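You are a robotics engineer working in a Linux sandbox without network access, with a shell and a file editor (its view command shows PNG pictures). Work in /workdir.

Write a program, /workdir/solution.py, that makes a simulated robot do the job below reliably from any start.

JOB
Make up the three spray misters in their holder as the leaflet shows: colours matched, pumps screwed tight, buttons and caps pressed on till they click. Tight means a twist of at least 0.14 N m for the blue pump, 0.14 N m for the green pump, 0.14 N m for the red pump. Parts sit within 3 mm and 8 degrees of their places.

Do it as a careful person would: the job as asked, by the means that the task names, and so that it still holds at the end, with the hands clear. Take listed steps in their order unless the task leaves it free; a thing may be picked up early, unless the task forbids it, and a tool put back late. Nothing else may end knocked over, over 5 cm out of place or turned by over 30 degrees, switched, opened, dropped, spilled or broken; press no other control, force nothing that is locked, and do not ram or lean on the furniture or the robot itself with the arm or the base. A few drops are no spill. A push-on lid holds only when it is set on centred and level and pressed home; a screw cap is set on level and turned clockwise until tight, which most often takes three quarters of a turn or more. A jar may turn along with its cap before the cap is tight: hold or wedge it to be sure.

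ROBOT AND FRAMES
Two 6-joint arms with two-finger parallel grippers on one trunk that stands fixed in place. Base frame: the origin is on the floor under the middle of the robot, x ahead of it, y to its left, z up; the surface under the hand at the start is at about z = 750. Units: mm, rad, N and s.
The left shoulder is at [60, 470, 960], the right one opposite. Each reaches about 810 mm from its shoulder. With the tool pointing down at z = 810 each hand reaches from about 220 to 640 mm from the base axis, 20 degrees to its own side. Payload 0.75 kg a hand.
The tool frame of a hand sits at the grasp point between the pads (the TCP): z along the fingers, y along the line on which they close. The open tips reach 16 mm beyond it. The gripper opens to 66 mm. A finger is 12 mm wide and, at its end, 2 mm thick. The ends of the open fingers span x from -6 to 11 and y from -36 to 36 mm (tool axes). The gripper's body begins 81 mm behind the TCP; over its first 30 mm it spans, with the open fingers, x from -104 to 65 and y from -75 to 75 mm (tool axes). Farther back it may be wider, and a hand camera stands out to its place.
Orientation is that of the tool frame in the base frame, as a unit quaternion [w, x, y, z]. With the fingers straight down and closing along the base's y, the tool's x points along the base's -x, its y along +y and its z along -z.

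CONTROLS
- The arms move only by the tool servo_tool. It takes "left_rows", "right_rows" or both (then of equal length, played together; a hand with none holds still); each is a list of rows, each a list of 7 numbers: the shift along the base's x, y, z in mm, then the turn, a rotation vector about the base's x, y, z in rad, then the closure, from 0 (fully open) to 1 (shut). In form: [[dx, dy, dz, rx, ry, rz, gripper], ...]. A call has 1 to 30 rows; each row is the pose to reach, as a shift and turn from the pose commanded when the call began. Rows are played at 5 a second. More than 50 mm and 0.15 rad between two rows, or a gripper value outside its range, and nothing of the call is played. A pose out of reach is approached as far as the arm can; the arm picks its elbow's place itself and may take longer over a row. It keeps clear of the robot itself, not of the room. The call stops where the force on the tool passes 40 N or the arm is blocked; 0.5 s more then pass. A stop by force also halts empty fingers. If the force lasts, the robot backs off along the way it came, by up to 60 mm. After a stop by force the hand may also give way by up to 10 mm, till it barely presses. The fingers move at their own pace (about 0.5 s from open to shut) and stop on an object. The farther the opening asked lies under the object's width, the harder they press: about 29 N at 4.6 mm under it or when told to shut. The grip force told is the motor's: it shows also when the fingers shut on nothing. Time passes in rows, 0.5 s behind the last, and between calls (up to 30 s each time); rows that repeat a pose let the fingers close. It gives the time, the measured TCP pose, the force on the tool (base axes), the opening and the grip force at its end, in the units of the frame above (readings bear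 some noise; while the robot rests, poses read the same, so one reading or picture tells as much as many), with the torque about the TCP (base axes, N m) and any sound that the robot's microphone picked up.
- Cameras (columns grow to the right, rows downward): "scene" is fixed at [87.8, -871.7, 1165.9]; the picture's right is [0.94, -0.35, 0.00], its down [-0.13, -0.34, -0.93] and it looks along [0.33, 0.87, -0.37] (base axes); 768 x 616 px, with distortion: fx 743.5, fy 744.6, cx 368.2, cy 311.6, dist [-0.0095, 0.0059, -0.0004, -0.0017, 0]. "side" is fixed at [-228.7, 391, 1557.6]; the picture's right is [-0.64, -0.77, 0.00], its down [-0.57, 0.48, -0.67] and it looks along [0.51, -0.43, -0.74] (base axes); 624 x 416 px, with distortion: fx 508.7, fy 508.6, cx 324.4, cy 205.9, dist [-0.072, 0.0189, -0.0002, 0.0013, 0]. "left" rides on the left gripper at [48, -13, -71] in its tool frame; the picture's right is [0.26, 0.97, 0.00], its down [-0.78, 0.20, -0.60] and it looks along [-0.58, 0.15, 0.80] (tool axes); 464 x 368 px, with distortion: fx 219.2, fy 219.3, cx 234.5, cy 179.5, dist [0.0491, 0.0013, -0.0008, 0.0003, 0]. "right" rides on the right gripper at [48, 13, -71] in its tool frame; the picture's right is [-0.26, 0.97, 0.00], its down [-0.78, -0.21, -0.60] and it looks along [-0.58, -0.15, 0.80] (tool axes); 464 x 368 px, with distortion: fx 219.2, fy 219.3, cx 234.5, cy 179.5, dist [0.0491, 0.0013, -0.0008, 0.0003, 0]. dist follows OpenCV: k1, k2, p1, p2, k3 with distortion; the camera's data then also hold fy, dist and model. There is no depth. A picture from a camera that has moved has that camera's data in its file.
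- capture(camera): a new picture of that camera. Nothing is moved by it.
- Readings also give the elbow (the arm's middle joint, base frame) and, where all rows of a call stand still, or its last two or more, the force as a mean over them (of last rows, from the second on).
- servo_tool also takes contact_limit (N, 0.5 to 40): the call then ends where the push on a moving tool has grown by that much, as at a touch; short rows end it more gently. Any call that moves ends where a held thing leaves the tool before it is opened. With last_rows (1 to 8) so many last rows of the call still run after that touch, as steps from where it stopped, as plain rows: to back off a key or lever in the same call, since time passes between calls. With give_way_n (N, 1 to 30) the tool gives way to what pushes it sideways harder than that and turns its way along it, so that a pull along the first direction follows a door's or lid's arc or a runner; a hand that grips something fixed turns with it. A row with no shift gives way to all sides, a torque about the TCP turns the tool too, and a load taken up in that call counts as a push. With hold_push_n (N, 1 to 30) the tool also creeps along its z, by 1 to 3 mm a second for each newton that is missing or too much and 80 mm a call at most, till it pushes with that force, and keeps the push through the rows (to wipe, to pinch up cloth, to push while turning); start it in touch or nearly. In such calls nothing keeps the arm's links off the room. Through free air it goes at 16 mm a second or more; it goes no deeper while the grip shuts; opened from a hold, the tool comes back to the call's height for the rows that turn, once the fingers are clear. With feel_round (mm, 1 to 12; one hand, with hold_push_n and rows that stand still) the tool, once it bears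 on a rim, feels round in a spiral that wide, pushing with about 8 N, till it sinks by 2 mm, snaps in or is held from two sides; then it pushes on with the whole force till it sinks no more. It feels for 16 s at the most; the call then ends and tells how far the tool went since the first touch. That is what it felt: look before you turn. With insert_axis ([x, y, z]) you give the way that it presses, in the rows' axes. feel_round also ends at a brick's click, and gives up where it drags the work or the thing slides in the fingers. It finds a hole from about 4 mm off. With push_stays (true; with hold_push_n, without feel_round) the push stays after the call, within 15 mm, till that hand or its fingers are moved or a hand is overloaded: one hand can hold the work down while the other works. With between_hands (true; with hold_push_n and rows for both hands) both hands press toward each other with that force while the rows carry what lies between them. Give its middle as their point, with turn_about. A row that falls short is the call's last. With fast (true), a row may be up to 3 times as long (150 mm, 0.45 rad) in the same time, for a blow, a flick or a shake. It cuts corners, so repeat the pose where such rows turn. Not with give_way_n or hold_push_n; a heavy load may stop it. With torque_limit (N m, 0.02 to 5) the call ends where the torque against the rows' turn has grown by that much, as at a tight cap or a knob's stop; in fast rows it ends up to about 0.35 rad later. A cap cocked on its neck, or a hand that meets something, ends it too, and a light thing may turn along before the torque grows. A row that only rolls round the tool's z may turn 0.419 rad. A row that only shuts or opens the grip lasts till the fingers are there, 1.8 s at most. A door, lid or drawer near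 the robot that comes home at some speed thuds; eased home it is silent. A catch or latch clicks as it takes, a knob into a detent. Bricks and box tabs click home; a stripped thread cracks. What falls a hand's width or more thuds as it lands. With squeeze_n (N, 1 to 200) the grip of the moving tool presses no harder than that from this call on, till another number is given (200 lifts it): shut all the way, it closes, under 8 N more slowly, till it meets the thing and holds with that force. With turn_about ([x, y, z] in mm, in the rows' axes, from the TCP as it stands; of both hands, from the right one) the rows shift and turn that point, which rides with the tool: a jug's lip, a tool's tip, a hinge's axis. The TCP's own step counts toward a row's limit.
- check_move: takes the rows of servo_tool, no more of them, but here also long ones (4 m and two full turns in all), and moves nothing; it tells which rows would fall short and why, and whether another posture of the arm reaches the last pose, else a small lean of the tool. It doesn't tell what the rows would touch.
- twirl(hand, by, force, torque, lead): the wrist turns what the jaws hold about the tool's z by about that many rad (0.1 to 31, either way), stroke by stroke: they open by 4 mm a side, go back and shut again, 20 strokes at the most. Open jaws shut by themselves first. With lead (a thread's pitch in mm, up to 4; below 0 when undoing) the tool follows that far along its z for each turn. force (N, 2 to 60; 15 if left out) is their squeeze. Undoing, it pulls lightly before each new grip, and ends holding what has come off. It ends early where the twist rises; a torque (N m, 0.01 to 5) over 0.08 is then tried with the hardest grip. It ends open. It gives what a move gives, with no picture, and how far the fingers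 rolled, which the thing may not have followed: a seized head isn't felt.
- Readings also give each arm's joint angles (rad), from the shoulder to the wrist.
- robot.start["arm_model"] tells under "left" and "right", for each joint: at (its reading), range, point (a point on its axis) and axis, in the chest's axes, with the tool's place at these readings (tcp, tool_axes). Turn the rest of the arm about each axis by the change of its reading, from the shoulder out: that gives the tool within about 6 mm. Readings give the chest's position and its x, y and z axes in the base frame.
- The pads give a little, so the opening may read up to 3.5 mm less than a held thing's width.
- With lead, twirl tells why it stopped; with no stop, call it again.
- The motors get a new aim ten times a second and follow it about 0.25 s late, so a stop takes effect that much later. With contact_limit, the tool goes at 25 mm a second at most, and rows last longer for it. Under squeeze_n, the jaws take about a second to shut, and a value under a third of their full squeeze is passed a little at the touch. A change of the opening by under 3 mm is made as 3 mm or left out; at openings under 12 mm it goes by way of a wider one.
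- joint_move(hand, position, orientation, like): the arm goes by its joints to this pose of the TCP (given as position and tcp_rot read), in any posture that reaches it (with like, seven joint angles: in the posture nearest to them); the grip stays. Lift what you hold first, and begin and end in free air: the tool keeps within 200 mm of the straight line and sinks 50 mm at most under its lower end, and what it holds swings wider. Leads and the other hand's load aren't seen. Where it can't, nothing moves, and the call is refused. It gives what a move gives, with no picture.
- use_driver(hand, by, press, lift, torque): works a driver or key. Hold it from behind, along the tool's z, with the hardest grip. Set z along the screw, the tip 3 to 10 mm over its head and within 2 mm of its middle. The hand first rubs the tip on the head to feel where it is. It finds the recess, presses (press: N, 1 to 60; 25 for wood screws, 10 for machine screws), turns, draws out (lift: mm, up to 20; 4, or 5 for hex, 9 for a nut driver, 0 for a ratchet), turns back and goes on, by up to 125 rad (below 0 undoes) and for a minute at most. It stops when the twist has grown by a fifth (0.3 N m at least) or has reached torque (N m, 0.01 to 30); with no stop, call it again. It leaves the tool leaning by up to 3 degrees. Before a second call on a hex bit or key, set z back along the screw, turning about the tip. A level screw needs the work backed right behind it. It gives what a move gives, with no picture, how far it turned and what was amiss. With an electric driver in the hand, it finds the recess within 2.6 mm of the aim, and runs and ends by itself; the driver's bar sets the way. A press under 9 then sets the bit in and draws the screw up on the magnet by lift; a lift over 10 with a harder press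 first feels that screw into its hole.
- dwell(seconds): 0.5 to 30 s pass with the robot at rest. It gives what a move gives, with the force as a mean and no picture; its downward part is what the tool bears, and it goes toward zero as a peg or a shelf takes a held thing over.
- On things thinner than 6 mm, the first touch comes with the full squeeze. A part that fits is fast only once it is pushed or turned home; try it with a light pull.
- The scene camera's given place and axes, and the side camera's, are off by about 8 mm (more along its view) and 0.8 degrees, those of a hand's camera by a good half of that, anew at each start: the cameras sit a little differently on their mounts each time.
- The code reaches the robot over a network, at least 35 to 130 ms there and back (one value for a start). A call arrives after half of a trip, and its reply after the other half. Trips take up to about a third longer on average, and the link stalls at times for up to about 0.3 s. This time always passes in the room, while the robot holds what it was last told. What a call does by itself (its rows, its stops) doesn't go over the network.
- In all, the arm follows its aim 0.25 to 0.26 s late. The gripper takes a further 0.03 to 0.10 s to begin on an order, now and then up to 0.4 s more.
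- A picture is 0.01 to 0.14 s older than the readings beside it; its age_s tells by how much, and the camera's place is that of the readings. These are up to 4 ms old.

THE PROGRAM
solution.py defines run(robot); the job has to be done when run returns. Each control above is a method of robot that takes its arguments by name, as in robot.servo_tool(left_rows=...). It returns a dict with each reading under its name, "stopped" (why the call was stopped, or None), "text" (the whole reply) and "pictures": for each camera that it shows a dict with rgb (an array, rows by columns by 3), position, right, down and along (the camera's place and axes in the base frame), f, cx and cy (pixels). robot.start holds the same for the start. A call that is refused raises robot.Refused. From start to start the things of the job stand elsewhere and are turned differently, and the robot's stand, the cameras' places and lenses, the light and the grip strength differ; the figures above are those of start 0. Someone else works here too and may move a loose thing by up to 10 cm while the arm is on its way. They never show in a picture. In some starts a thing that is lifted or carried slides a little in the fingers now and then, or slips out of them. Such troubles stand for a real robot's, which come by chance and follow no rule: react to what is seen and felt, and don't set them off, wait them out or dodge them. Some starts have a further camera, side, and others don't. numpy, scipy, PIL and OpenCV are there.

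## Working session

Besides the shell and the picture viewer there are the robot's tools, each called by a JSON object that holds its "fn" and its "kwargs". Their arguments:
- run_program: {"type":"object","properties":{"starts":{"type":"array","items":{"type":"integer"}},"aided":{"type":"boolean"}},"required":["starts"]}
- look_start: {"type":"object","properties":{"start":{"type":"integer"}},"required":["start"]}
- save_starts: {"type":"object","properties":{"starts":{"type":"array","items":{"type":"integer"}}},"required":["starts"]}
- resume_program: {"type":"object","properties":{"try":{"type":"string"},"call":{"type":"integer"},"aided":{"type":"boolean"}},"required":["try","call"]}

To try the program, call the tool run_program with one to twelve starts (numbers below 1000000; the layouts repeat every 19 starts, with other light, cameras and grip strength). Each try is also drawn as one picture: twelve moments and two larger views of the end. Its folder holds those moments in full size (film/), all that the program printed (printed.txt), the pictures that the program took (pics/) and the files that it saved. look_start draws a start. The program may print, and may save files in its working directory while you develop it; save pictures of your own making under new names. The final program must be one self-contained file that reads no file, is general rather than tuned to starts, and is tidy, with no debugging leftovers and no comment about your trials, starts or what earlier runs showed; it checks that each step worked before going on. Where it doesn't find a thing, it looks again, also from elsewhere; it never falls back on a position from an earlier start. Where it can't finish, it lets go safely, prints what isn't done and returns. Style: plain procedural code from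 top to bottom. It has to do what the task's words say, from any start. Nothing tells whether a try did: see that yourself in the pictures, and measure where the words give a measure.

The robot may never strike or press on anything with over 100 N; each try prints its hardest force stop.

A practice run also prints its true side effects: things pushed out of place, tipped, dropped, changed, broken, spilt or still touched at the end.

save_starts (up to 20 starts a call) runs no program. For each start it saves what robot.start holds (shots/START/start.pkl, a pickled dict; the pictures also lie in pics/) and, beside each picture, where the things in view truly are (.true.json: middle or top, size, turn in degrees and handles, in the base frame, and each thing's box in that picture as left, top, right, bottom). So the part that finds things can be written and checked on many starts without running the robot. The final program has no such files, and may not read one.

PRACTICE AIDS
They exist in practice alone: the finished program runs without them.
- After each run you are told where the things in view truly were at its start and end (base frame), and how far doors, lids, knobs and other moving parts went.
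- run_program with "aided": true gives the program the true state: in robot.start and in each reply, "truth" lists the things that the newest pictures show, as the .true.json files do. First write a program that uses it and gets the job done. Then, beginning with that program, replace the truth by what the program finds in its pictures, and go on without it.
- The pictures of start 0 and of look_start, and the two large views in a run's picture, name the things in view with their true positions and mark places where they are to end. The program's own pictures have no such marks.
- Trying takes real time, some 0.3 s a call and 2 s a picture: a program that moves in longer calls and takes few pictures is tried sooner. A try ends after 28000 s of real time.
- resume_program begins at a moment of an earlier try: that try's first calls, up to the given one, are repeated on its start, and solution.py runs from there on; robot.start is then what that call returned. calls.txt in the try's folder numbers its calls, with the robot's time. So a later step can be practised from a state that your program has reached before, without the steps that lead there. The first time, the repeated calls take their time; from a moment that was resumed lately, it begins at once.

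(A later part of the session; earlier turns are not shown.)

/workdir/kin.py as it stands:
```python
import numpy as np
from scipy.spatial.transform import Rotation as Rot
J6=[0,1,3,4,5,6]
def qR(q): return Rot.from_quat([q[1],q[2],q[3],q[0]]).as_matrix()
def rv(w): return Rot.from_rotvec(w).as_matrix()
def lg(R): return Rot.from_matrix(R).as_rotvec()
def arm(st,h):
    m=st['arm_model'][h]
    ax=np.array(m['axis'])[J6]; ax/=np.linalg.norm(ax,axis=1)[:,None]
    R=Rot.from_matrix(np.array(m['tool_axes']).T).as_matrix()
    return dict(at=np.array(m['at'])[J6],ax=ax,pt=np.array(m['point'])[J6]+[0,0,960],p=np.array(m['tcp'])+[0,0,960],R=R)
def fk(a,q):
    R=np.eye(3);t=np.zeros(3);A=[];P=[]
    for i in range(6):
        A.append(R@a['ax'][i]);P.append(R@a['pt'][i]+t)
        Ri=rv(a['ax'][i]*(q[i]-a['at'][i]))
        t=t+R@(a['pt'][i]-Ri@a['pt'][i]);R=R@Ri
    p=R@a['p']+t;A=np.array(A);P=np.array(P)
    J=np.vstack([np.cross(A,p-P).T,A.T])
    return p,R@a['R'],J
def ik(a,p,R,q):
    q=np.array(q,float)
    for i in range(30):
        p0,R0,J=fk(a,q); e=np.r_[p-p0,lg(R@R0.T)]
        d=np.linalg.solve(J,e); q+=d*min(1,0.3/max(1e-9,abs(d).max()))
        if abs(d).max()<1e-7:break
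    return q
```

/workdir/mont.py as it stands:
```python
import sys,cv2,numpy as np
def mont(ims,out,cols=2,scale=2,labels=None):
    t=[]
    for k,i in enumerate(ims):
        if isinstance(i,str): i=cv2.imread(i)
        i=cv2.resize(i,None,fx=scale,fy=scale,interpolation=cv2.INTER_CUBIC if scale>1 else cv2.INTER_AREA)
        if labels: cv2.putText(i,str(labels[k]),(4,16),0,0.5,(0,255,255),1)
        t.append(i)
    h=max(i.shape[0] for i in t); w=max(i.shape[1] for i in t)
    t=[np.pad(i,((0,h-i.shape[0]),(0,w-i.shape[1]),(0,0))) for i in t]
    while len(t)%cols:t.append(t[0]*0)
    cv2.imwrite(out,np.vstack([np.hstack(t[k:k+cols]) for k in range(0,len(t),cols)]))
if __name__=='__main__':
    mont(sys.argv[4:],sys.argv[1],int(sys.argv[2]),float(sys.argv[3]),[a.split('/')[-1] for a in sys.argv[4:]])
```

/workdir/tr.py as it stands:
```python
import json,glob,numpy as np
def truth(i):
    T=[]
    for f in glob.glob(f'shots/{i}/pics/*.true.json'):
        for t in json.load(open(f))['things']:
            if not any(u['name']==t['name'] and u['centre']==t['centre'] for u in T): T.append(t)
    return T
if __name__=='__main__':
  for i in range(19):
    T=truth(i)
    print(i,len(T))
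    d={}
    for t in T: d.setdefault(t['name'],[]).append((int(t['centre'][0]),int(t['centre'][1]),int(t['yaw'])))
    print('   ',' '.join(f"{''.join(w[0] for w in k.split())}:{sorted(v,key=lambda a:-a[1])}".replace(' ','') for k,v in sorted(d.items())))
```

```bash
cd /workdir; cat > vis0.py <<'E'
import numpy as np,cv2
from kin import *
def camR(p): return np.array([p['right'],p['down'],p['along']],float).T
def proj(p,P,R=None,t=None):
    R=camR(p) if R is None else R; t=p['position'] if t is None else t
    c=(np.asarray(P,float)-t)@R
    x=c[...,0]/c[...,2];y=c[...,1]/c[...,2];k1,k2,p1,p2,k3=p['dist'];r2=x*x+y*y
    d=1+r2*(k1+r2*(k2+r2*k3))
    return np.stack([p['f']*(x*d+2*p1*x*y+p2*(r2+2*x*x))+p['cx'],p['fy']*(y*d+p1*(r2+2*y*y)+2*p2*x*y)+p['cy']],-1)
def rect(p,c,yaw,z,w,h,s=3,R=None,t=None):
    X,Y=np.meshgrid(np.arange(-w*s,w*s)/s,-np.arange(-h*s,h*s)/s)
    a=np.radians(yaw)
    P=np.stack([c[0]+X*np.cos(a)-Y*np.sin(a),c[1]+X*np.sin(a)+Y*np.cos(a),X*0+z],-1)
    uv=proj(p,P,R,t).astype('float32')
    im=cv2.remap(p['rgb'][:,:,::-1],uv[...,0],uv[...,1],cv2.INTER_CUBIC)
    im=np.clip(255*(im/255.)**0.6,0,255).astype('uint8')
    for x in range(-w//10*10,w,10):
        cv2.line(im,((x+w)*s,0),((x+w)*s,12 if x%50 else 2*h*s),(0,255,255),1)
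    for y in range(-h//10*10,h,10):
        cv2.line(im,(0,(h-y)*s),(12 if y%50 else 2*w*s,(h-y)*s),(0,255,255),1)
    return im
E
python3 -c "
from vis0 import *
from tr import truth
from mont import mont
import pickle
o=[]
for i in (6,14):
    s=pickle.load(open(f'shots/{i}/start.pkl','rb'));T={t['name']:t for t in truth(i)}
    h=T['bottle holder'];o.append(rect(s['pictures']['scene'],h['centre'],h['yaw'],784,180,70))
s=pickle.load(open(f'shots/14/start.pkl','rb'));T={t['name']:t for t in truth(14)}
h=T['blue neck ring'];o.append(rect(s['pictures']['scene'],h['centre'],h['yaw'],756,180,180,2))
s=pickle.load(open(f'shots/4/start.pkl','rb'));T={t['name']:t for t in truth(4)}
h=T['blue pump'];o.append(rect(s['pictures']['scene'],h['centre'],h['yaw'],756,230,170,2))
mont(o,'v/a.png',2,0.9)
"
```

```text
(no output)
```

View /workdir/v/a.png

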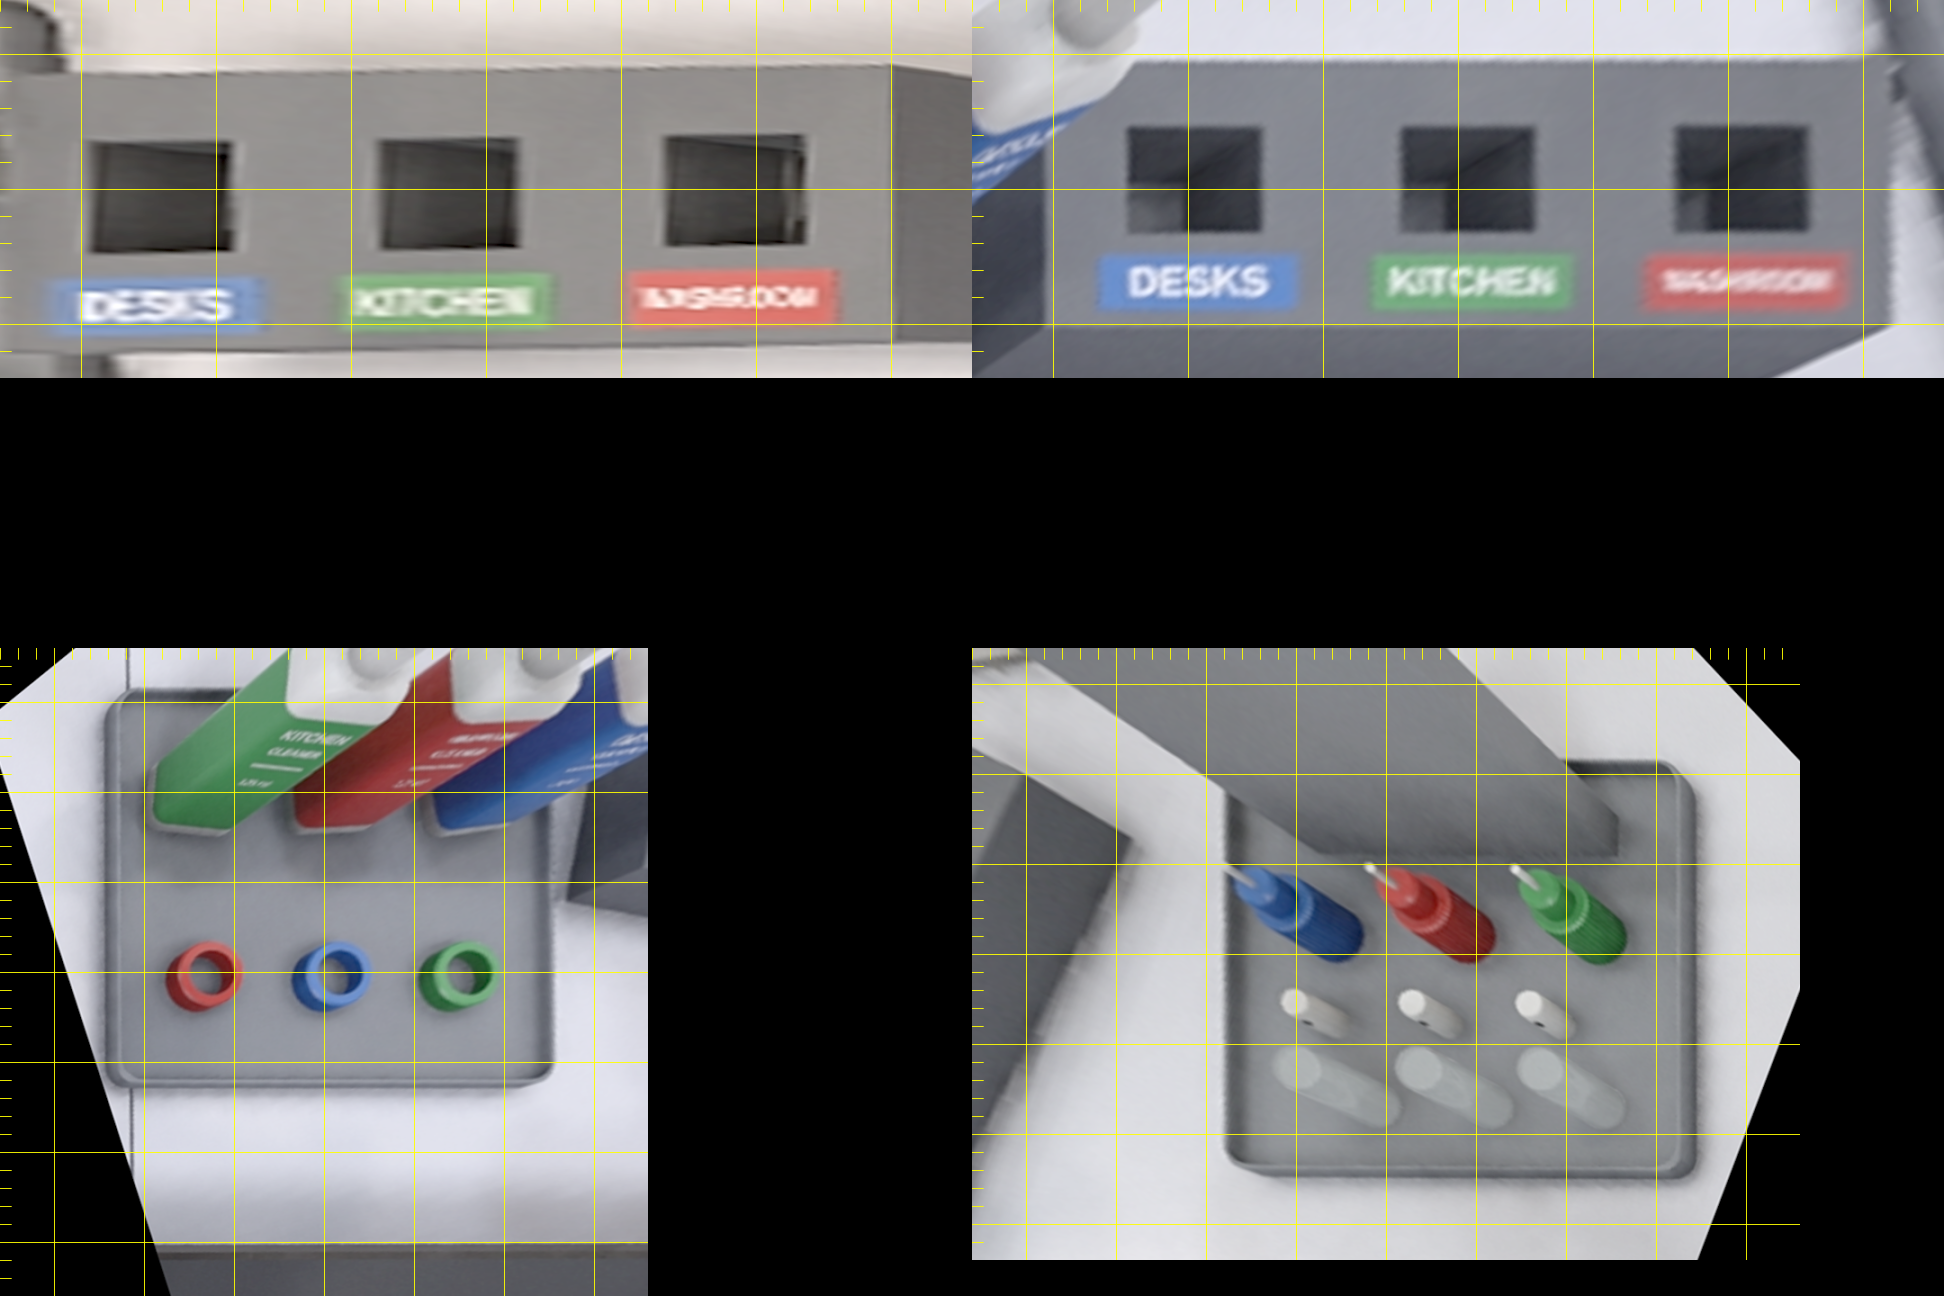

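```bash
cd /workdir; cat > solution.py <<'E'
import numpy as np, pickle, time
from scipy.spatial.transform import Rotation as Rot
def run(robot):
    log=[]
    st=robot.start
    T={t['name']:t for t in st['truth']} if isinstance(st['truth'],list) else {t['name']:t for t in st['truth']['things']}
    rng=np.random.default_rng(1)
    def R(q): return Rot.from_quat([q[1],q[2],q[3],q[0]])
    cmd={h:[np.array(st[h+'_position'],float),R(st[h+'_tcp_rot'])] for h in ('left','right')}
    def go(h,p,r,g=0,hold=2,tag=None):
        p0,r0=cmd[h]; d=np.array(p)-p0; w=(r*r0.inv()).as_rotvec()
        n=int(max(np.linalg.norm(d)/30,np.linalg.norm(w)/0.1))+1
        rows=[list(d*k/n)+list(w*k/n)+[g] for k in range(1,n+1)]
        rows+=[rows[-1]]*hold
        o=robot.servo_tool(**{h+'_rows':rows[:30]})
        cmd[h]=[np.array(p,float),r]
        if tag: log.append((tag,h,np.array(p,float),r.as_matrix(),o,robot.capture(camera=h)))
        return o
    D=Rot.from_quat([0,1,0,0])
    def Z(a): return Rot.from_euler('z',a,degrees=True)*D
    H=np.array(T['bottle holder']['centre']);a=np.radians(T['bottle holder']['yaw']);u=np.array([np.cos(a),np.sin(a),0])
    for h,sg,key in (('right',-1,'blue pump'),('left',1,'blue neck ring')):
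        o='left' if h=='right' else 'right'
        go(o,[330,-sg*400,1050],D)
        c=np.array(T[key]['centre'],float)
        if h=='right': c+=[-30,-60,0]
        else: c+=[40,0,0]
        for k in range(14):
            p=c+rng.uniform(-1,1,3)*[60,70,0]; p[2]=rng.uniform(915,990)
            go(h,p,Rot.from_rotvec(rng.normal(size=3)*[0.06,0.06,0])*Z(rng.uniform(-70,70)),tag='tray')
        for k in range(4):
            p=c+rng.uniform(-1,1,3)*[10,50,0]+[-40,0,0]; p[2]=rng.uniform(830,860)
            go(h,p+[0,0,80],D);go(h,p,D,tag='trayclose')
        go(h,[p[0],p[1],960],D)
        go(h,[H[0],H[1],960],D)
        for k in range(20):
            p=H+u*rng.uniform(-100,100)+rng.uniform(-1,1,3)*[20,20,0]; p[2]=rng.uniform(890,1000)
            go(h,p,Rot.from_rotvec(rng.normal(size=3)*[0.06,0.06,0])*Z(rng.uniform(-80,80)),tag='holder')
        p=H.copy();p[2]=900;go(h,p,D)
        for k in range(8):
            p=H+rng.uniform(-1,1,3)*[15,15,0]; p[2]=rng.uniform(840,870)
            go(h,p,D,tag='holderclose')
        go(h,[H[0],H[1],1000],D)
        go(h,[c[0]+60,sg*620,1000],D)
        go(h,[c[0]+60,sg*620,900],D)
        for g in (0,0.25,0.45,0.65,0.8,1,0):
            go(h,[c[0]+60,sg*620,900],D,g,hold=5,tag='fingers')
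        go(h,[330,sg*400,1050],D)
    log.append(('start',st))
    pickle.dump(log,open('log.pkl','wb'))
E
```

```text
(no output)
```

{"fn": "run_program", "kwargs": {"starts": [0,5,12], "aided": true}}

```text
start 0: the program ran to its end; ended at 317 s after 236 calls; force stops 0; side effects: none; picture: runs/004_start0/film.png
truly, at the start (base frame, mm): bottle holder middle [334.0, -25.0, 767.0], turned -71.0 degrees; blue bottle middle [417.0, 226.0, 814.0], turned -85.0 degrees; blue neck ring middle [322.0, 308.0, 758.0], turned -93.0 degrees; dip tube middle [437.0, -297.0, 818.0], turned -89.0 degrees; green bottle middle [426.0, 378.0, 814.0], turned -99.0 degrees; green neck ring middle [318.0, 238.0, 758.0], turned -93.0 degrees; dip tube middle [439.0, -357.0, 818.0], turned -89.0 degrees; red bottle middle [422.0, 302.0, 814.0], turned -90.0 degrees; red neck ring middle [326.0, 378.0, 758.0], turned -93.0 degrees; dip tube middle [440.0, -417.0, 818.0], turned -89.0 degrees; blue pump middle [382.0, -289.0, 772.0], turned -89.0 degrees; spray button middle [334.0, -290.0, 761.0], turned -89.0 degrees; dust cap middle [290.0, -313.0, 769.0], turned -89.0 degrees; green pump middle [385.0, -428.0, 772.0], turned -89.0 degrees; spray button middle [335.0, -350.0, 761.0], turned -89.0 degrees; dust cap middle [292.0, -373.0, 769.0], turned -89.0 degrees
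truly, at the end (base frame, mm): bottle holder middle [335.0, -25.0, 767.0], turned -71.0 degrees; blue bottle middle [417.0, 226.0, 814.0], turned -85.0 degrees; blue neck ring middle [322.0, 308.0, 758.0], turned -93.0 degrees; dip tube middle [437.0, -297.0, 818.0], turned -89.0 degrees; green bottle middle [426.0, 378.0, 814.0], turned -99.0 degrees; green neck ring middle [318.0, 238.0, 758.0], turned -93.0 degrees; dip tube middle [439.0, -357.0, 818.0], turned -89.0 degrees; red bottle middle [422.0, 302.0, 814.0], turned -90.0 degrees; red neck ring middle [326.0, 378.0, 758.0], turned -93.0 degrees; dip tube middle [440.0, -417.0, 818.0], turned -89.0 degrees; blue pump middle [382.0, -289.0, 772.0], turned -89.0 degrees; spray button middle [334.0, -290.0, 761.0], turned -89.0 degrees; dust cap middle [290.0, -313.0, 769.0], turned -89.0 degrees; green pump middle [385.0, -428.0, 772.0], turned -89.0 degrees; spray button middle [335.0, -350.0, 761.0], turned -89.0 degrees; dust cap middle [292.0, -373.0, 769.0], turned -89.0 degrees

start 5: the program ran to its end; ended at 323 s after 236 calls; force stops 0; side effects: none; picture: runs/004_start5/film.png
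truly, at the start (base frame, mm): bottle holder middle [336.0, -64.0, 767.0], turned -128.0 degrees; blue bottle middle [424.0, 176.0, 814.0], turned -84.0 degrees; blue neck ring middle [326.0, 255.0, 758.0], turned -92.0 degrees; dip tube middle [432.0, -377.0, 818.0], turned -87.0 degrees; green bottle middle [428.0, 328.0, 814.0], turned -98.0 degrees; green neck ring middle [324.0, 185.0, 758.0], turned -92.0 degrees; dip tube middle [435.0, -437.0, 818.0], turned -87.0 degrees; red bottle middle [426.0, 252.0, 814.0], turned -89.0 degrees; red neck ring middle [328.0, 325.0, 758.0], turned -92.0 degrees; dip tube middle [438.0, -497.0, 818.0], turned -87.0 degrees; blue pump middle [377.0, -370.0, 772.0], turned -87.0 degrees; spray button middle [329.0, -372.0, 761.0], turned -87.0 degrees; dust cap middle [286.0, -396.0, 769.0], turned -87.0 degrees; green pump middle [383.0, -510.0, 772.0], turned -87.0 degrees; spray button middle [332.0, -432.0, 761.0], turned -87.0 degrees; dust cap middle [289.0, -456.0, 769.0], turned -87.0 degrees
truly, at the end (base frame, mm): bottle holder middle [336.0, -64.0, 767.0], turned -128.0 degrees; blue bottle middle [424.0, 176.0, 814.0], turned -84.0 degrees; blue neck ring middle [326.0, 255.0, 758.0], turned -92.0 degrees; dip tube middle [432.0, -377.0, 818.0], turned -87.0 degrees; green bottle middle [428.0, 328.0, 814.0], turned -98.0 degrees; green neck ring middle [324.0, 185.0, 758.0], turned -92.0 degrees; dip tube middle [435.0, -437.0, 818.0], turned -87.0 degrees; red bottle middle [426.0, 252.0, 814.0], turned -89.0 degrees; red neck ring middle [328.0, 325.0, 758.0], turned -92.0 degrees; dip tube middle [438.0, -497.0, 818.0], turned -87.0 degrees; blue pump middle [377.0, -370.0, 772.0], turned -87.0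 degrees; spray button middle [329.0, -372.0, 761.0], turned -87.0 degrees; dust cap middle [286.0, -396.0, 769.0], turned -87.0 degrees; green pump middle [383.0, -510.0, 772.0], turned -87.0 degrees; spray button middle [332.0, -432.0, 761.0], turned -87.0 degrees; dust cap middle [289.0, -456.0, 769.0], turned -87.0 degrees

start 12: the program ran to its end; ended at 309 s after 236 calls; force stops 0; side effects: none; picture: runs/004_start12/film.png
truly, at the start (base frame, mm): bottle holder middle [457.0, -7.0, 767.0], turned 72.0 degrees; blue bottle middle [522.0, 227.0, 814.0], turned -80.0 degrees; blue neck ring middle [419.0, 299.0, 758.0], turned -88.0 degrees; dip tube middle [543.0, -276.0, 818.0], turned -97.0 degrees; green bottle middle [516.0, 379.0, 814.0], turned -94.0 degrees; green neck ring middle [422.0, 229.0, 758.0], turned -88.0 degrees; dip tube middle [536.0, -336.0, 818.0], turned -97.0 degrees; red bottle middle [519.0, 303.0, 814.0], turned -85.0 degrees; red neck ring middle [416.0, 369.0, 758.0], turned -88.0 degrees; dip tube middle [529.0, -396.0, 818.0], turned -97.0 degrees; blue pump middle [490.0, -260.0, 772.0], turned -97.0 degrees; spray button middle [442.0, -255.0, 761.0], turned -97.0 degrees; dust cap middle [396.0, -271.0, 769.0], turned -97.0 degrees; green pump middle [473.0, -399.0, 772.0], turned -97.0 degrees; spray button middle [435.0, -314.0, 761.0], turned -97.0 degrees; dust cap middle [389.0, -331.0, 769.0], turned -97.0 degrees
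truly, at the end (base frame, mm): bottle holder middle [457.0, -7.0, 767.0], turned 72.0 degrees; blue bottle middle [522.0, 227.0, 814.0], turned -80.0 degrees; blue neck ring middle [419.0, 299.0, 758.0], turned -88.0 degrees; dip tube middle [543.0, -276.0, 818.0], turned -97.0 degrees; green bottle middle [516.0, 379.0, 814.0], turned -94.0 degrees; green neck ring middle [422.0, 229.0, 758.0], turned -88.0 degrees; dip tube middle [536.0, -336.0, 818.0], turned -97.0 degrees; red bottle middle [519.0, 303.0, 814.0], turned -85.0 degrees; red neck ring middle [416.0, 369.0, 758.0], turned -88.0 degrees; dip tube middle [529.0, -396.0, 818.0], turned -97.0 degrees; blue pump middle [490.0, -260.0, 772.0], turned -97.0 degrees; spray button middle [442.0, -255.0, 761.0], turned -97.0 degrees; dust cap middle [396.0, -271.0, 769.0], turned -97.0 degrees; green pump middle [473.0, -399.0, 772.0], turned -97.0 degrees; spray button middle [435.0, -314.0, 761.0], turned -97.0 degrees; dust cap middle [389.0, -331.0, 769.0], turned -97.0 degrees
```

```bash
cd /workdir; cat > ov.py <<'E'
from vis0 import *
from tr import truth
from mont import mont
import pickle,sys
def rz(a): return rv([0,0,np.radians(a)])
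def loop(cx,cy,w,h,z): return np.array([[cx-w/2,cy-h/2,z],[cx+w/2,cy-h/2,z],[cx+w/2,cy+h/2,z],[cx-w/2,cy+h/2,z],[cx-w/2,cy-h/2,z]])
def dens(P): return np.vstack([np.linspace(a,b,10) for a,b in zip(P[:-1],P[1:])])
o=[]
for n in (0,5,12):
  L=pickle.load(open(f'runs/004_start{n}/log.pkl','rb'));T={t['name']:t for t in truth(n)}
  h=T['bottle holder']
  for k in (20,40,73,93):
    p=L[k][5]['pictures'][L[k][1]];im=p['rgb'][:,:,::-1].copy()
    for l in [loop(0,0,310,100,17)]+[loop(x,6,50,40,17) for x in (-100,0,100)]+[loop(x,-33,72,20,17) for x in (-100,0,100)]:
        uv=proj(p,dens(l)@rz(h['yaw']).T+h['centre']);cv2.polylines(im,[uv.astype('int32')],0,(0,255,255),1)
    o.append(im)
mont(o,'v/a.png',4,1)
E
python3 ov.py
```

```text
/workdir/ov.py:15: RuntimeWarning: invalid value encountered in cast
  uv=proj(p,dens(l)@rz(h['yaw']).T+h['centre']);cv2.polylines(im,[uv.astype('int32')],0,(0,255,255),1)
```

View /workdir/v/a.png

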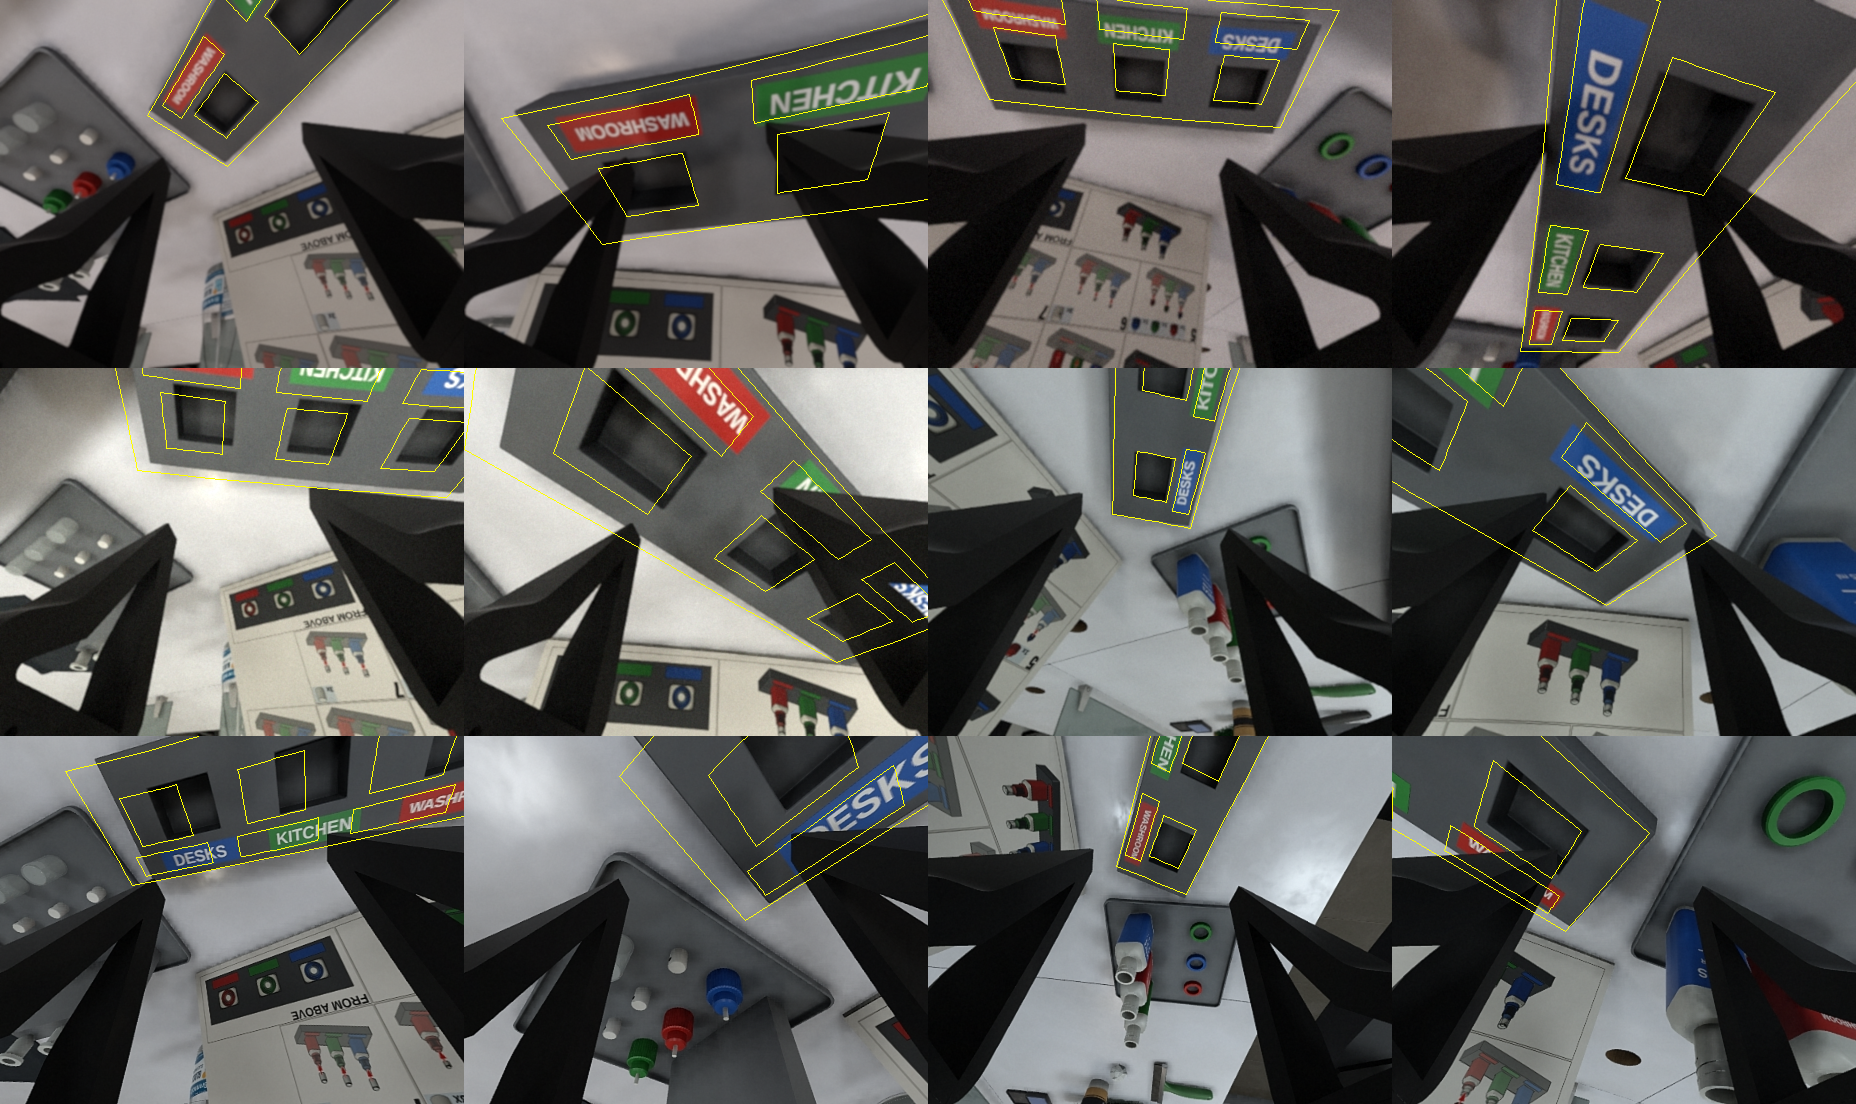

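```bash
cd /workdir; python3 -c "
import pickle,numpy as np,cv2
from mont import mont
L=pickle.load(open('runs/004_start12/log.pkl','rb'))
o=[];lb=[]
for e in L[:-1]:
    if e[0]=='fingers' and e[1]=='right':
        im=e[5]['pictures'][e[1]]['rgb'][:,:,::-1]; o.append((255*(im/255.)**0.5).astype('uint8')); lb.append(e[4][e[1]+'_finger_gap'])
mont([o[0],o[2],o[4],o[5]],'v/a.png',2,2,[lb[0],lb[2],lb[4],lb[5]]);print(lb)
"
```

```text
[65.9, 50.0, 36.0, 23.0, 13.0, 0.0, 65.9]
```

View /workdir/v/a.png

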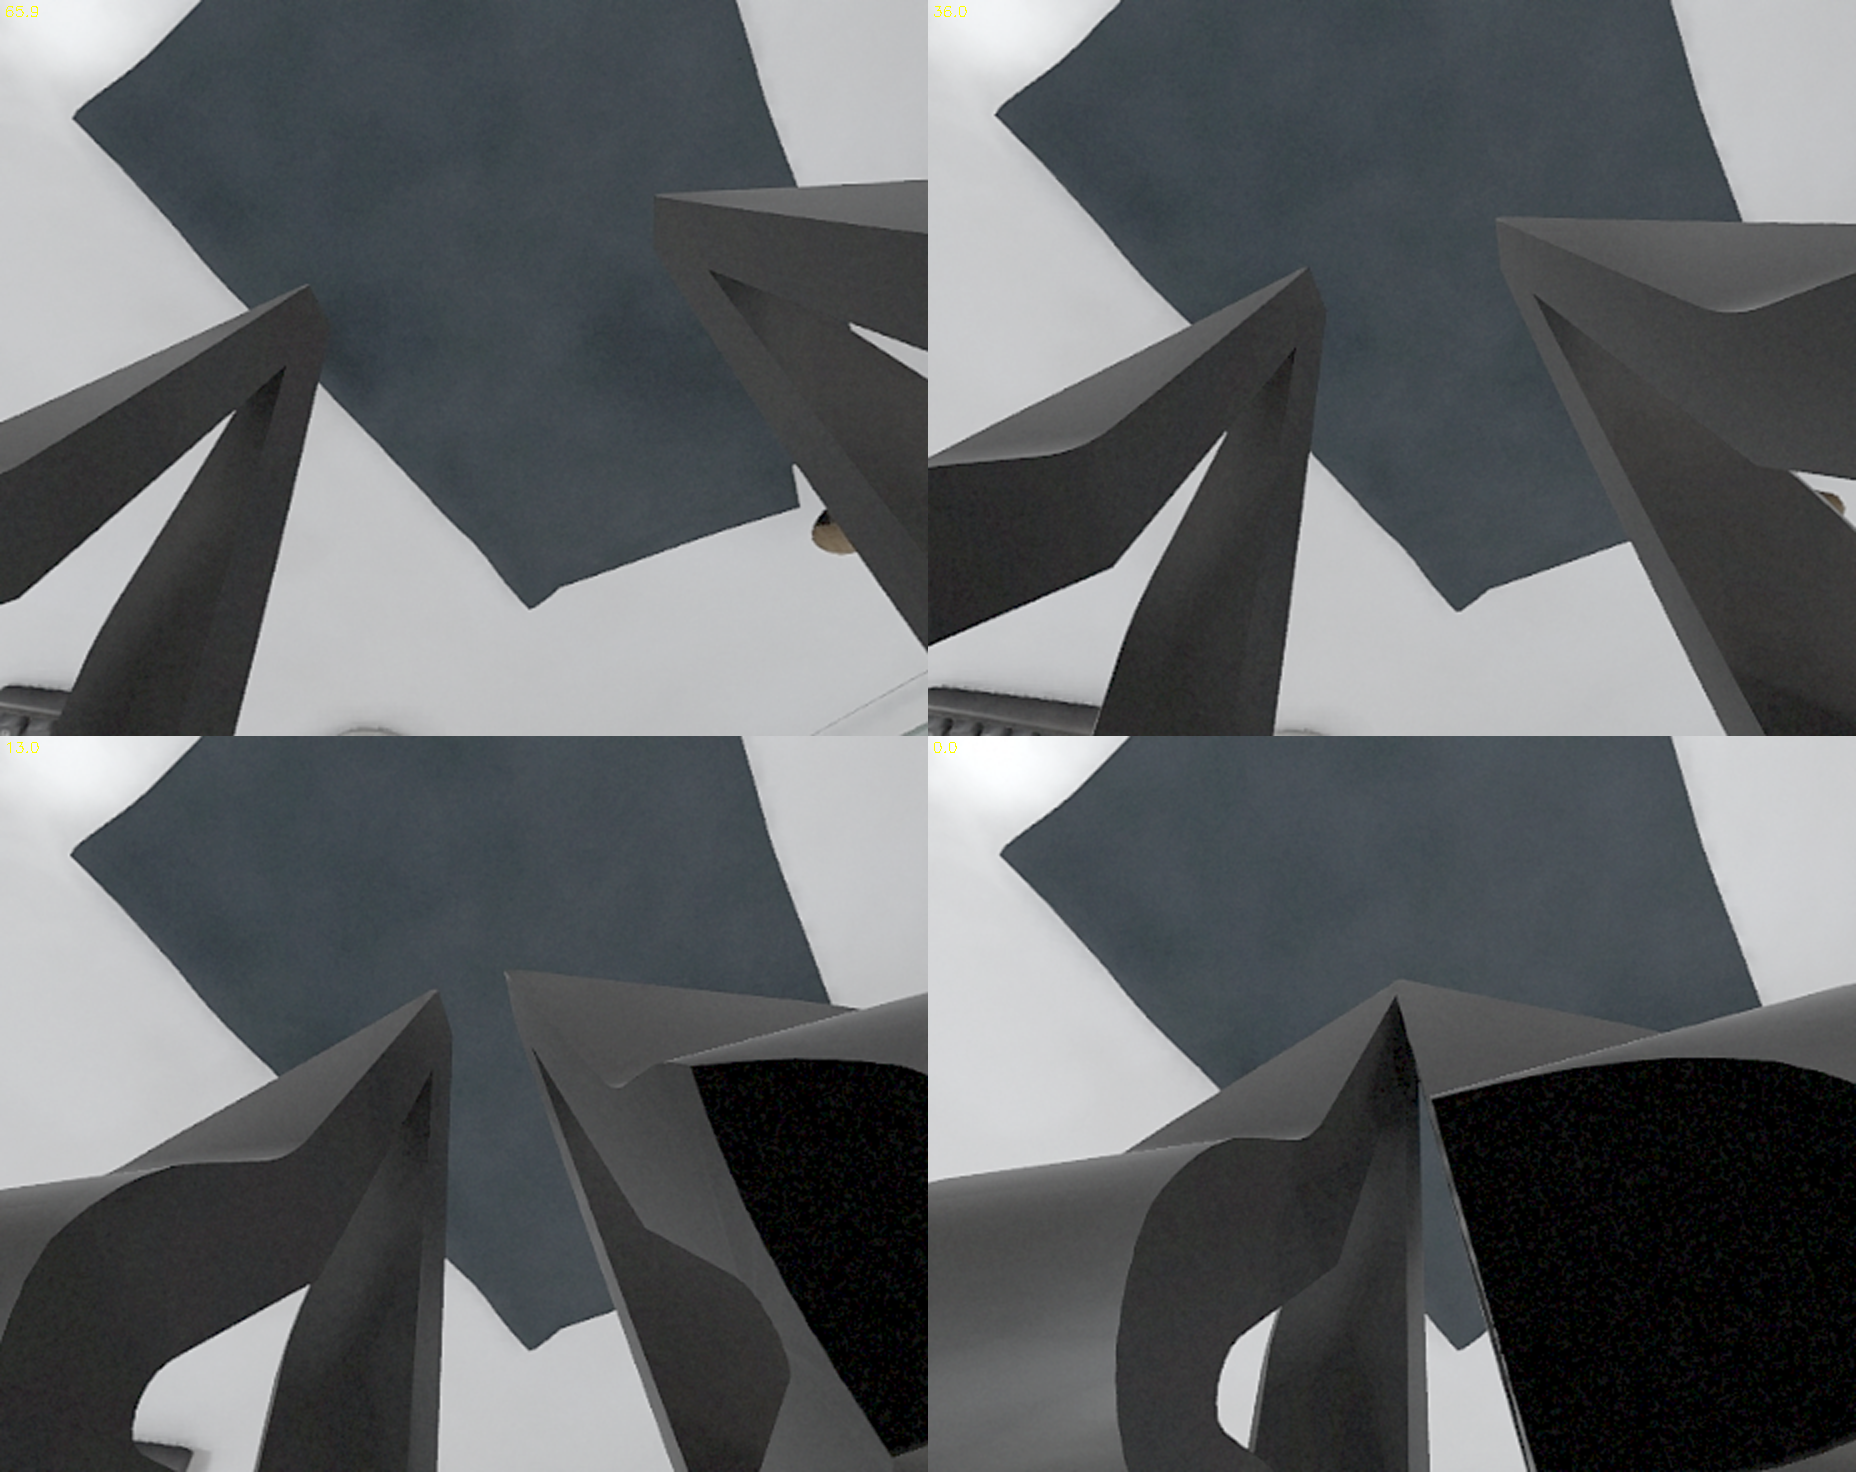

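```bash
cd /workdir; cat > e0.py <<'E'
from vis0 import *
import pickle
# edge profile symmetry: is the blur in linear light?
for n in (0,5,12):
  L=pickle.load(open(f'runs/004_start{n}/log.pkl','rb'))
  for h in ('left','right'):
    e=[e for e in L[:-1] if e[0]=='fingers' and e[1]==h][0]
    g=e[5]['pictures'][h]['rgb'].astype(float).mean(2)
    rows=[]
    for r in range(235,275):
        x=g[r]; 
        if h=='right': x=x[60:230]
        else: x=x[230:400][::-1]
        d=np.diff(cv2.GaussianBlur(x[None],(0,0),1)[0]);i=d.argmax()
        if i<12 or i>len(x)-12: continue
        lo=x[i-9:i-5].mean();hi=x[i+6:i+10].mean()
        y=(x[i-9:i+10]-lo)/(hi-lo); c=len(y)-y.sum()-0.5
        rows+=[(k-c,v) for k,v in enumerate(y)]
    rows=np.array(rows)
    print(n,h,round(lo),round(hi),[round(float(rows[abs(rows[:,0]-k)<0.25,1].mean()),2) for k in np.arange(-4,4.1,0.5)])
E
python3 e0.py
```

```text
0 left 13 160 [0.0, -0.0, 0.0, 0.0, 0.02, 0.09, 0.19, 0.34, 0.51, 0.65, 0.81, 0.89, 0.96, 0.99, 0.99, 1.0, 1.0]
0 right 17 159 [-0.02, -0.0, 0.0, 0.01, 0.05, 0.09, 0.24, 0.33, 0.55, 0.63, 0.82, 0.86, 0.96, 0.97, 0.99, 1.01, 1.0]
5 left 26 187 [0.01, 0.0, 0.01, 0.0, -0.01, -0.0, 0.08, 0.29, 0.49, 0.74, 0.92, 0.98, 1.01, 1.0, 1.0, 0.99, 0.99]
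5 right 22 188 [0.01, 0.0, 0.01, 0.0, -0.0, 0.02, 0.11, 0.3, 0.49, 0.69, 0.86, 0.95, 1.0, 1.01, 1.01, 1.01, 1.0]
12 left 19 130 [-0.03, -0.02, -0.07, -0.01, -0.01, -0.01, 0.15, 0.18, 0.53, 0.88, 1.04, 1.03, 1.01, 1.0, 1.0, 1.0, 1.0]
12 right 11 145 [0.0, 0.0, 0.0, -0.0, -0.01, -0.03, -0.0, 0.14, 0.47, 0.89, 1.05, 1.04, 1.01, 1.0, 0.99, 1.0, 0.99]
```

```bash
cd /workdir; cat > ffit.py <<'E'
from vis0 import *
from mont import mont
import pickle
from scipy.optimize import least_squares
np.set_printoptions(precision=3,suppress=True,linewidth=200)
def mount(st,h):
    p=st['pictures'][h];R=qR(st[h+'_tcp_rot']);R=arm(st,h)['R']
    return R.T@camR(p),R.T@(p['position']-st[h+'_position'])
S=[pickle.load(open(f'shots/{i}/start.pkl','rb')) for i in range(19)]
M={h:(Rot.from_matrix([mount(s,h)[0] for s in S]).mean().as_matrix(),np.mean([mount(s,h)[1] for s in S],0)) for h in('left','right')}
print(M)
views=[] # (cam id, hand, gap, grey, pic)
cams={}
for n in (0,5,12):
  L=pickle.load(open(f'runs/004_start{n}/log.pkl','rb'))
  for h in ('left','right'):
    cams[n,h]=len(cams)
    ims=[e[5]['pictures'][h]['rgb'].astype('float32').mean(2) for e in L[:-1] if e[1]==h and e[0]!='fingers']
    views.append((cams[n,h],h,66,np.percentile(ims,85,axis=0).astype('float32'),S[0]['pictures'][h]))
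    for e in L[:-1]:
        if e[0]=='fingers' and e[1]==h and 20<e[4][h+'_finger_gap']<60: views.append((cams[n,h],h,e[4][h+'_finger_gap'],e[5]['pictures'][h]['rgb'].astype('float32').mean(2),S[0]['pictures'][h]))
for n in range(19):
  for h in ('left','right'):
    if (n,h) not in cams:
        cams[n,h]=len(cams);views.append((cams[n,h],h,66,S[n]['pictures'][h]['rgb'].astype('float32').mean(2),S[0]['pictures'][h]))
def lines(g,gap):
    A=np.array([g[0],g[1],g[2]]);B=np.array([g[3],g[4],g[5]]);d1=np.array([g[6],g[7],-1]);d2=np.array([g[8],g[9],-1])
    P=[];T=[]
    for s in(-1,1):
        m=np.array([1,s,1]);o=np.array([0,gap/2,0])
        for a,b,n,f in((A+d1*2,A+d1*38,16,1),(A*.75+B*.25,A*.25+B*.75,4,-1),(B+d2*3,B+d2*60,20,-1)):
            P.append((np.linspace(a,b,n)+o)*m);T.append(np.tile((b-a)*m/np.linalg.norm(b-a)*f*s,(n,1)))
    return np.vstack(P),np.vstack(T)
def cam(h,x): R,t=M[h];return rv(x[3:]/100)@R,t+x[:3]
def pn(v,g,x):
    P,T=lines(g,v[2]);R,t=cam(v[1],x)
    u=proj(v[4],P,R,t);d=proj(v[4],P+T*.1,R,t)-u;d/=np.linalg.norm(d,axis=1)[:,None]
    return u,np.c_[d[:,1],-d[:,0]]
def search(im,u,n,r,mn=6):
    s=np.arange(-r-1,r+1.01,0.5);q=(u[:,None]+n[:,None]*s[None,:,None]).astype('float32')
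    pr=cv2.remap(im,q[...,0],q[...,1],cv2.INTER_LINEAR,borderValue=np.nan)
    d=(pr[:,2:]-pr[:,:-2]);d=d*(pr[:,1:-1]<115);d=np.nan_to_num(d)
    i=np.clip(d.argmax(1),1,d.shape[1]-2);k=np.arange(len(u));a,b,c=d[k,i-1],d[k,i],d[k,i+1]
    off=s[1:-1][i]+0.25*(a-c)/np.minimum(a-2*b+c,-1e-6)
    ok=(b>mn)&(b>=a)&(b>=c)&(u[:,0]>4)&(u[:,0]<459)&(u[:,1]<363)
    return u+n*np.where(ok,off,0)[:,None],ok
g=np.array([6,1,16,-6,0,16,.35,.35,0,0.]);X=np.zeros((len(cams),6))
ims=[cv2.GaussianBlur(v[3],(0,0),0.8) for v in views]
from scipy.sparse import lil_matrix
for it,r in enumerate((25,20,15,12,8,6,4,3,2,2)):
    obs=[]
    for v,im in zip(views,ims):
        u,n=pn(v,g,X[v[0]]);e,ok=search(im,u,n,r);obs.append((e,n,ok))
    def res(z):
        g=z[:10];X=z[10:].reshape(-1,6);o=[]
        for v,(e,n,ok) in zip(views,obs): o.append(((pn(v,g,X[v[0]])[0]-e)*n).sum(1)*ok/max(.3,r/8))
        return np.concatenate(o+[(X/[3,3,3,.5,.5,.5]).ravel()*.5])
    Sp=lil_matrix((len(views)*80+X.size,10+X.size));Sp[:len(views)*80,:10]=1
    for k,v in enumerate(views):Sp[k*80:k*80+80,10+6*v[0]:16+6*v[0]]=1
    for k in range(X.size):Sp[len(views)*80+k,10+k]=1
    s=least_squares(res,np.r_[g,X.ravel()],loss='cauchy',jac_sparsity=Sp,max_nfev=25,x_scale=np.r_[[1]*6,[.03]*4,np.ones(X.size)]);g=s.x[:10];X=s.x[10:].reshape(-1,6)
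    print(r,g,np.median(abs(s.fun[s.fun!=0]))*max(.3,r/8))
print(X[:14],X.mean(0),X.std(0))
o=[]
for k in (0,1,3,4,16,19,20,23,24,25,26,27):
    v=views[k];im=cv2.resize(cv2.cvtColor((255*(v[3]/255)**.6).astype('uint8'),8),None,fx=1,fy=1)
    for u in pn(v,g,X[v[0]])[0]: cv2.circle(im,tuple(np.round(u).astype(int).tolist()),1,(0,0,255),-1)
    o.append(im)
mont(o,'v/a.png',4,1)
pickle.dump((g,X,cams,M),open('ffit.pkl','wb'))
E
time python3 ffit.py
```

```text
{'left': (array([[ 0.256, -0.776, -0.577],
       [ 0.967,  0.205,  0.153],
       [ 0.   , -0.597,  0.802]]), array([ 47.869, -12.745, -71.241])), 'right': (array([[-0.256, -0.776, -0.577],
       [ 0.967, -0.205, -0.153],
       [ 0.   , -0.597,  0.802]]), array([ 48.442,  12.66 , -71.224]))}
25 [ 9.663 -1.968 14.519 -6.266  1.46  16.525  0.229  0.377 -0.174  0.029] 1.5542287231696088
20 [ 9.807 -1.518 14.896 -6.211  1.53  16.69   0.216  0.396 -0.21   0.038] 1.3360775744386864
15 [ 9.533 -1.176 15.507 -5.537  1.238 16.907  0.209  0.415 -0.24   0.051] 1.0489838367935078
12 [ 9.115 -0.787 16.072 -5.026  1.045 17.196  0.204  0.43  -0.268  0.063] 0.7594265333549368
8 [ 8.653 -0.511 16.964 -4.194  0.784 17.336  0.199  0.442 -0.297  0.074] 0.5244268892965289
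6 [ 8.561 -0.393 17.08  -4.131  0.769 17.425  0.198  0.444 -0.301  0.076] 0.45675132465012275
4 [ 8.442 -0.22  17.287 -4.054  0.765 17.568  0.197  0.447 -0.305  0.077] 0.3485612664247152
3 [ 8.377 -0.114 17.436 -3.976  0.704 17.645  0.196  0.449 -0.309  0.08 ] 0.295318094536893
2 [ 8.297 -0.019 17.563 -3.869  0.707 17.773  0.195  0.452 -0.314  0.082] 0.28575210956340225
2 [ 8.197  0.079 17.712 -3.728  0.666 17.918  0.195  0.455 -0.318  0.083] 0.2601305860537555
[[ 3.469  1.226 -1.678 -0.403  1.044 -0.788]
 [ 2.465  1.373 -1.981 -1.258  0.057  0.289]
 [ 3.321  1.914  1.402 -0.5    1.016 -0.314]
 [ 1.884 -0.579 -1.271 -0.303 -0.032  1.177]
 [-0.872 -0.582 -1.367  0.675 -0.009 -0.19 ]
 [-3.839 -0.147 -0.758 -0.268 -2.235 -0.973]
 [ 1.519  1.053  1.485  0.064  1.067 -0.697]
 [-1.494 -0.494  0.638 -0.138 -0.267 -0.189]
 [ 0.337  1.21   1.15  -0.621  0.726 -0.098]
 [-0.737 -0.86   0.33   0.784 -0.01  -0.729]
 [ 3.862 -0.706  0.214  0.127  1.982 -0.485]
 [-0.425 -2.153 -0.607  0.867 -0.692  1.147]
 [ 1.934  1.546 -0.243 -0.673  0.756 -1.602]
 [-0.618 -1.658  0.21   0.477 -0.368  1.459]] [ 0.079  0.044 -0.133  0.008 -0.129 -0.234] [1.969 1.227 0.995 0.737 1.071 0.833]
real	1m23.506s
user	1m17.428s
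sys	0m0.675s
```

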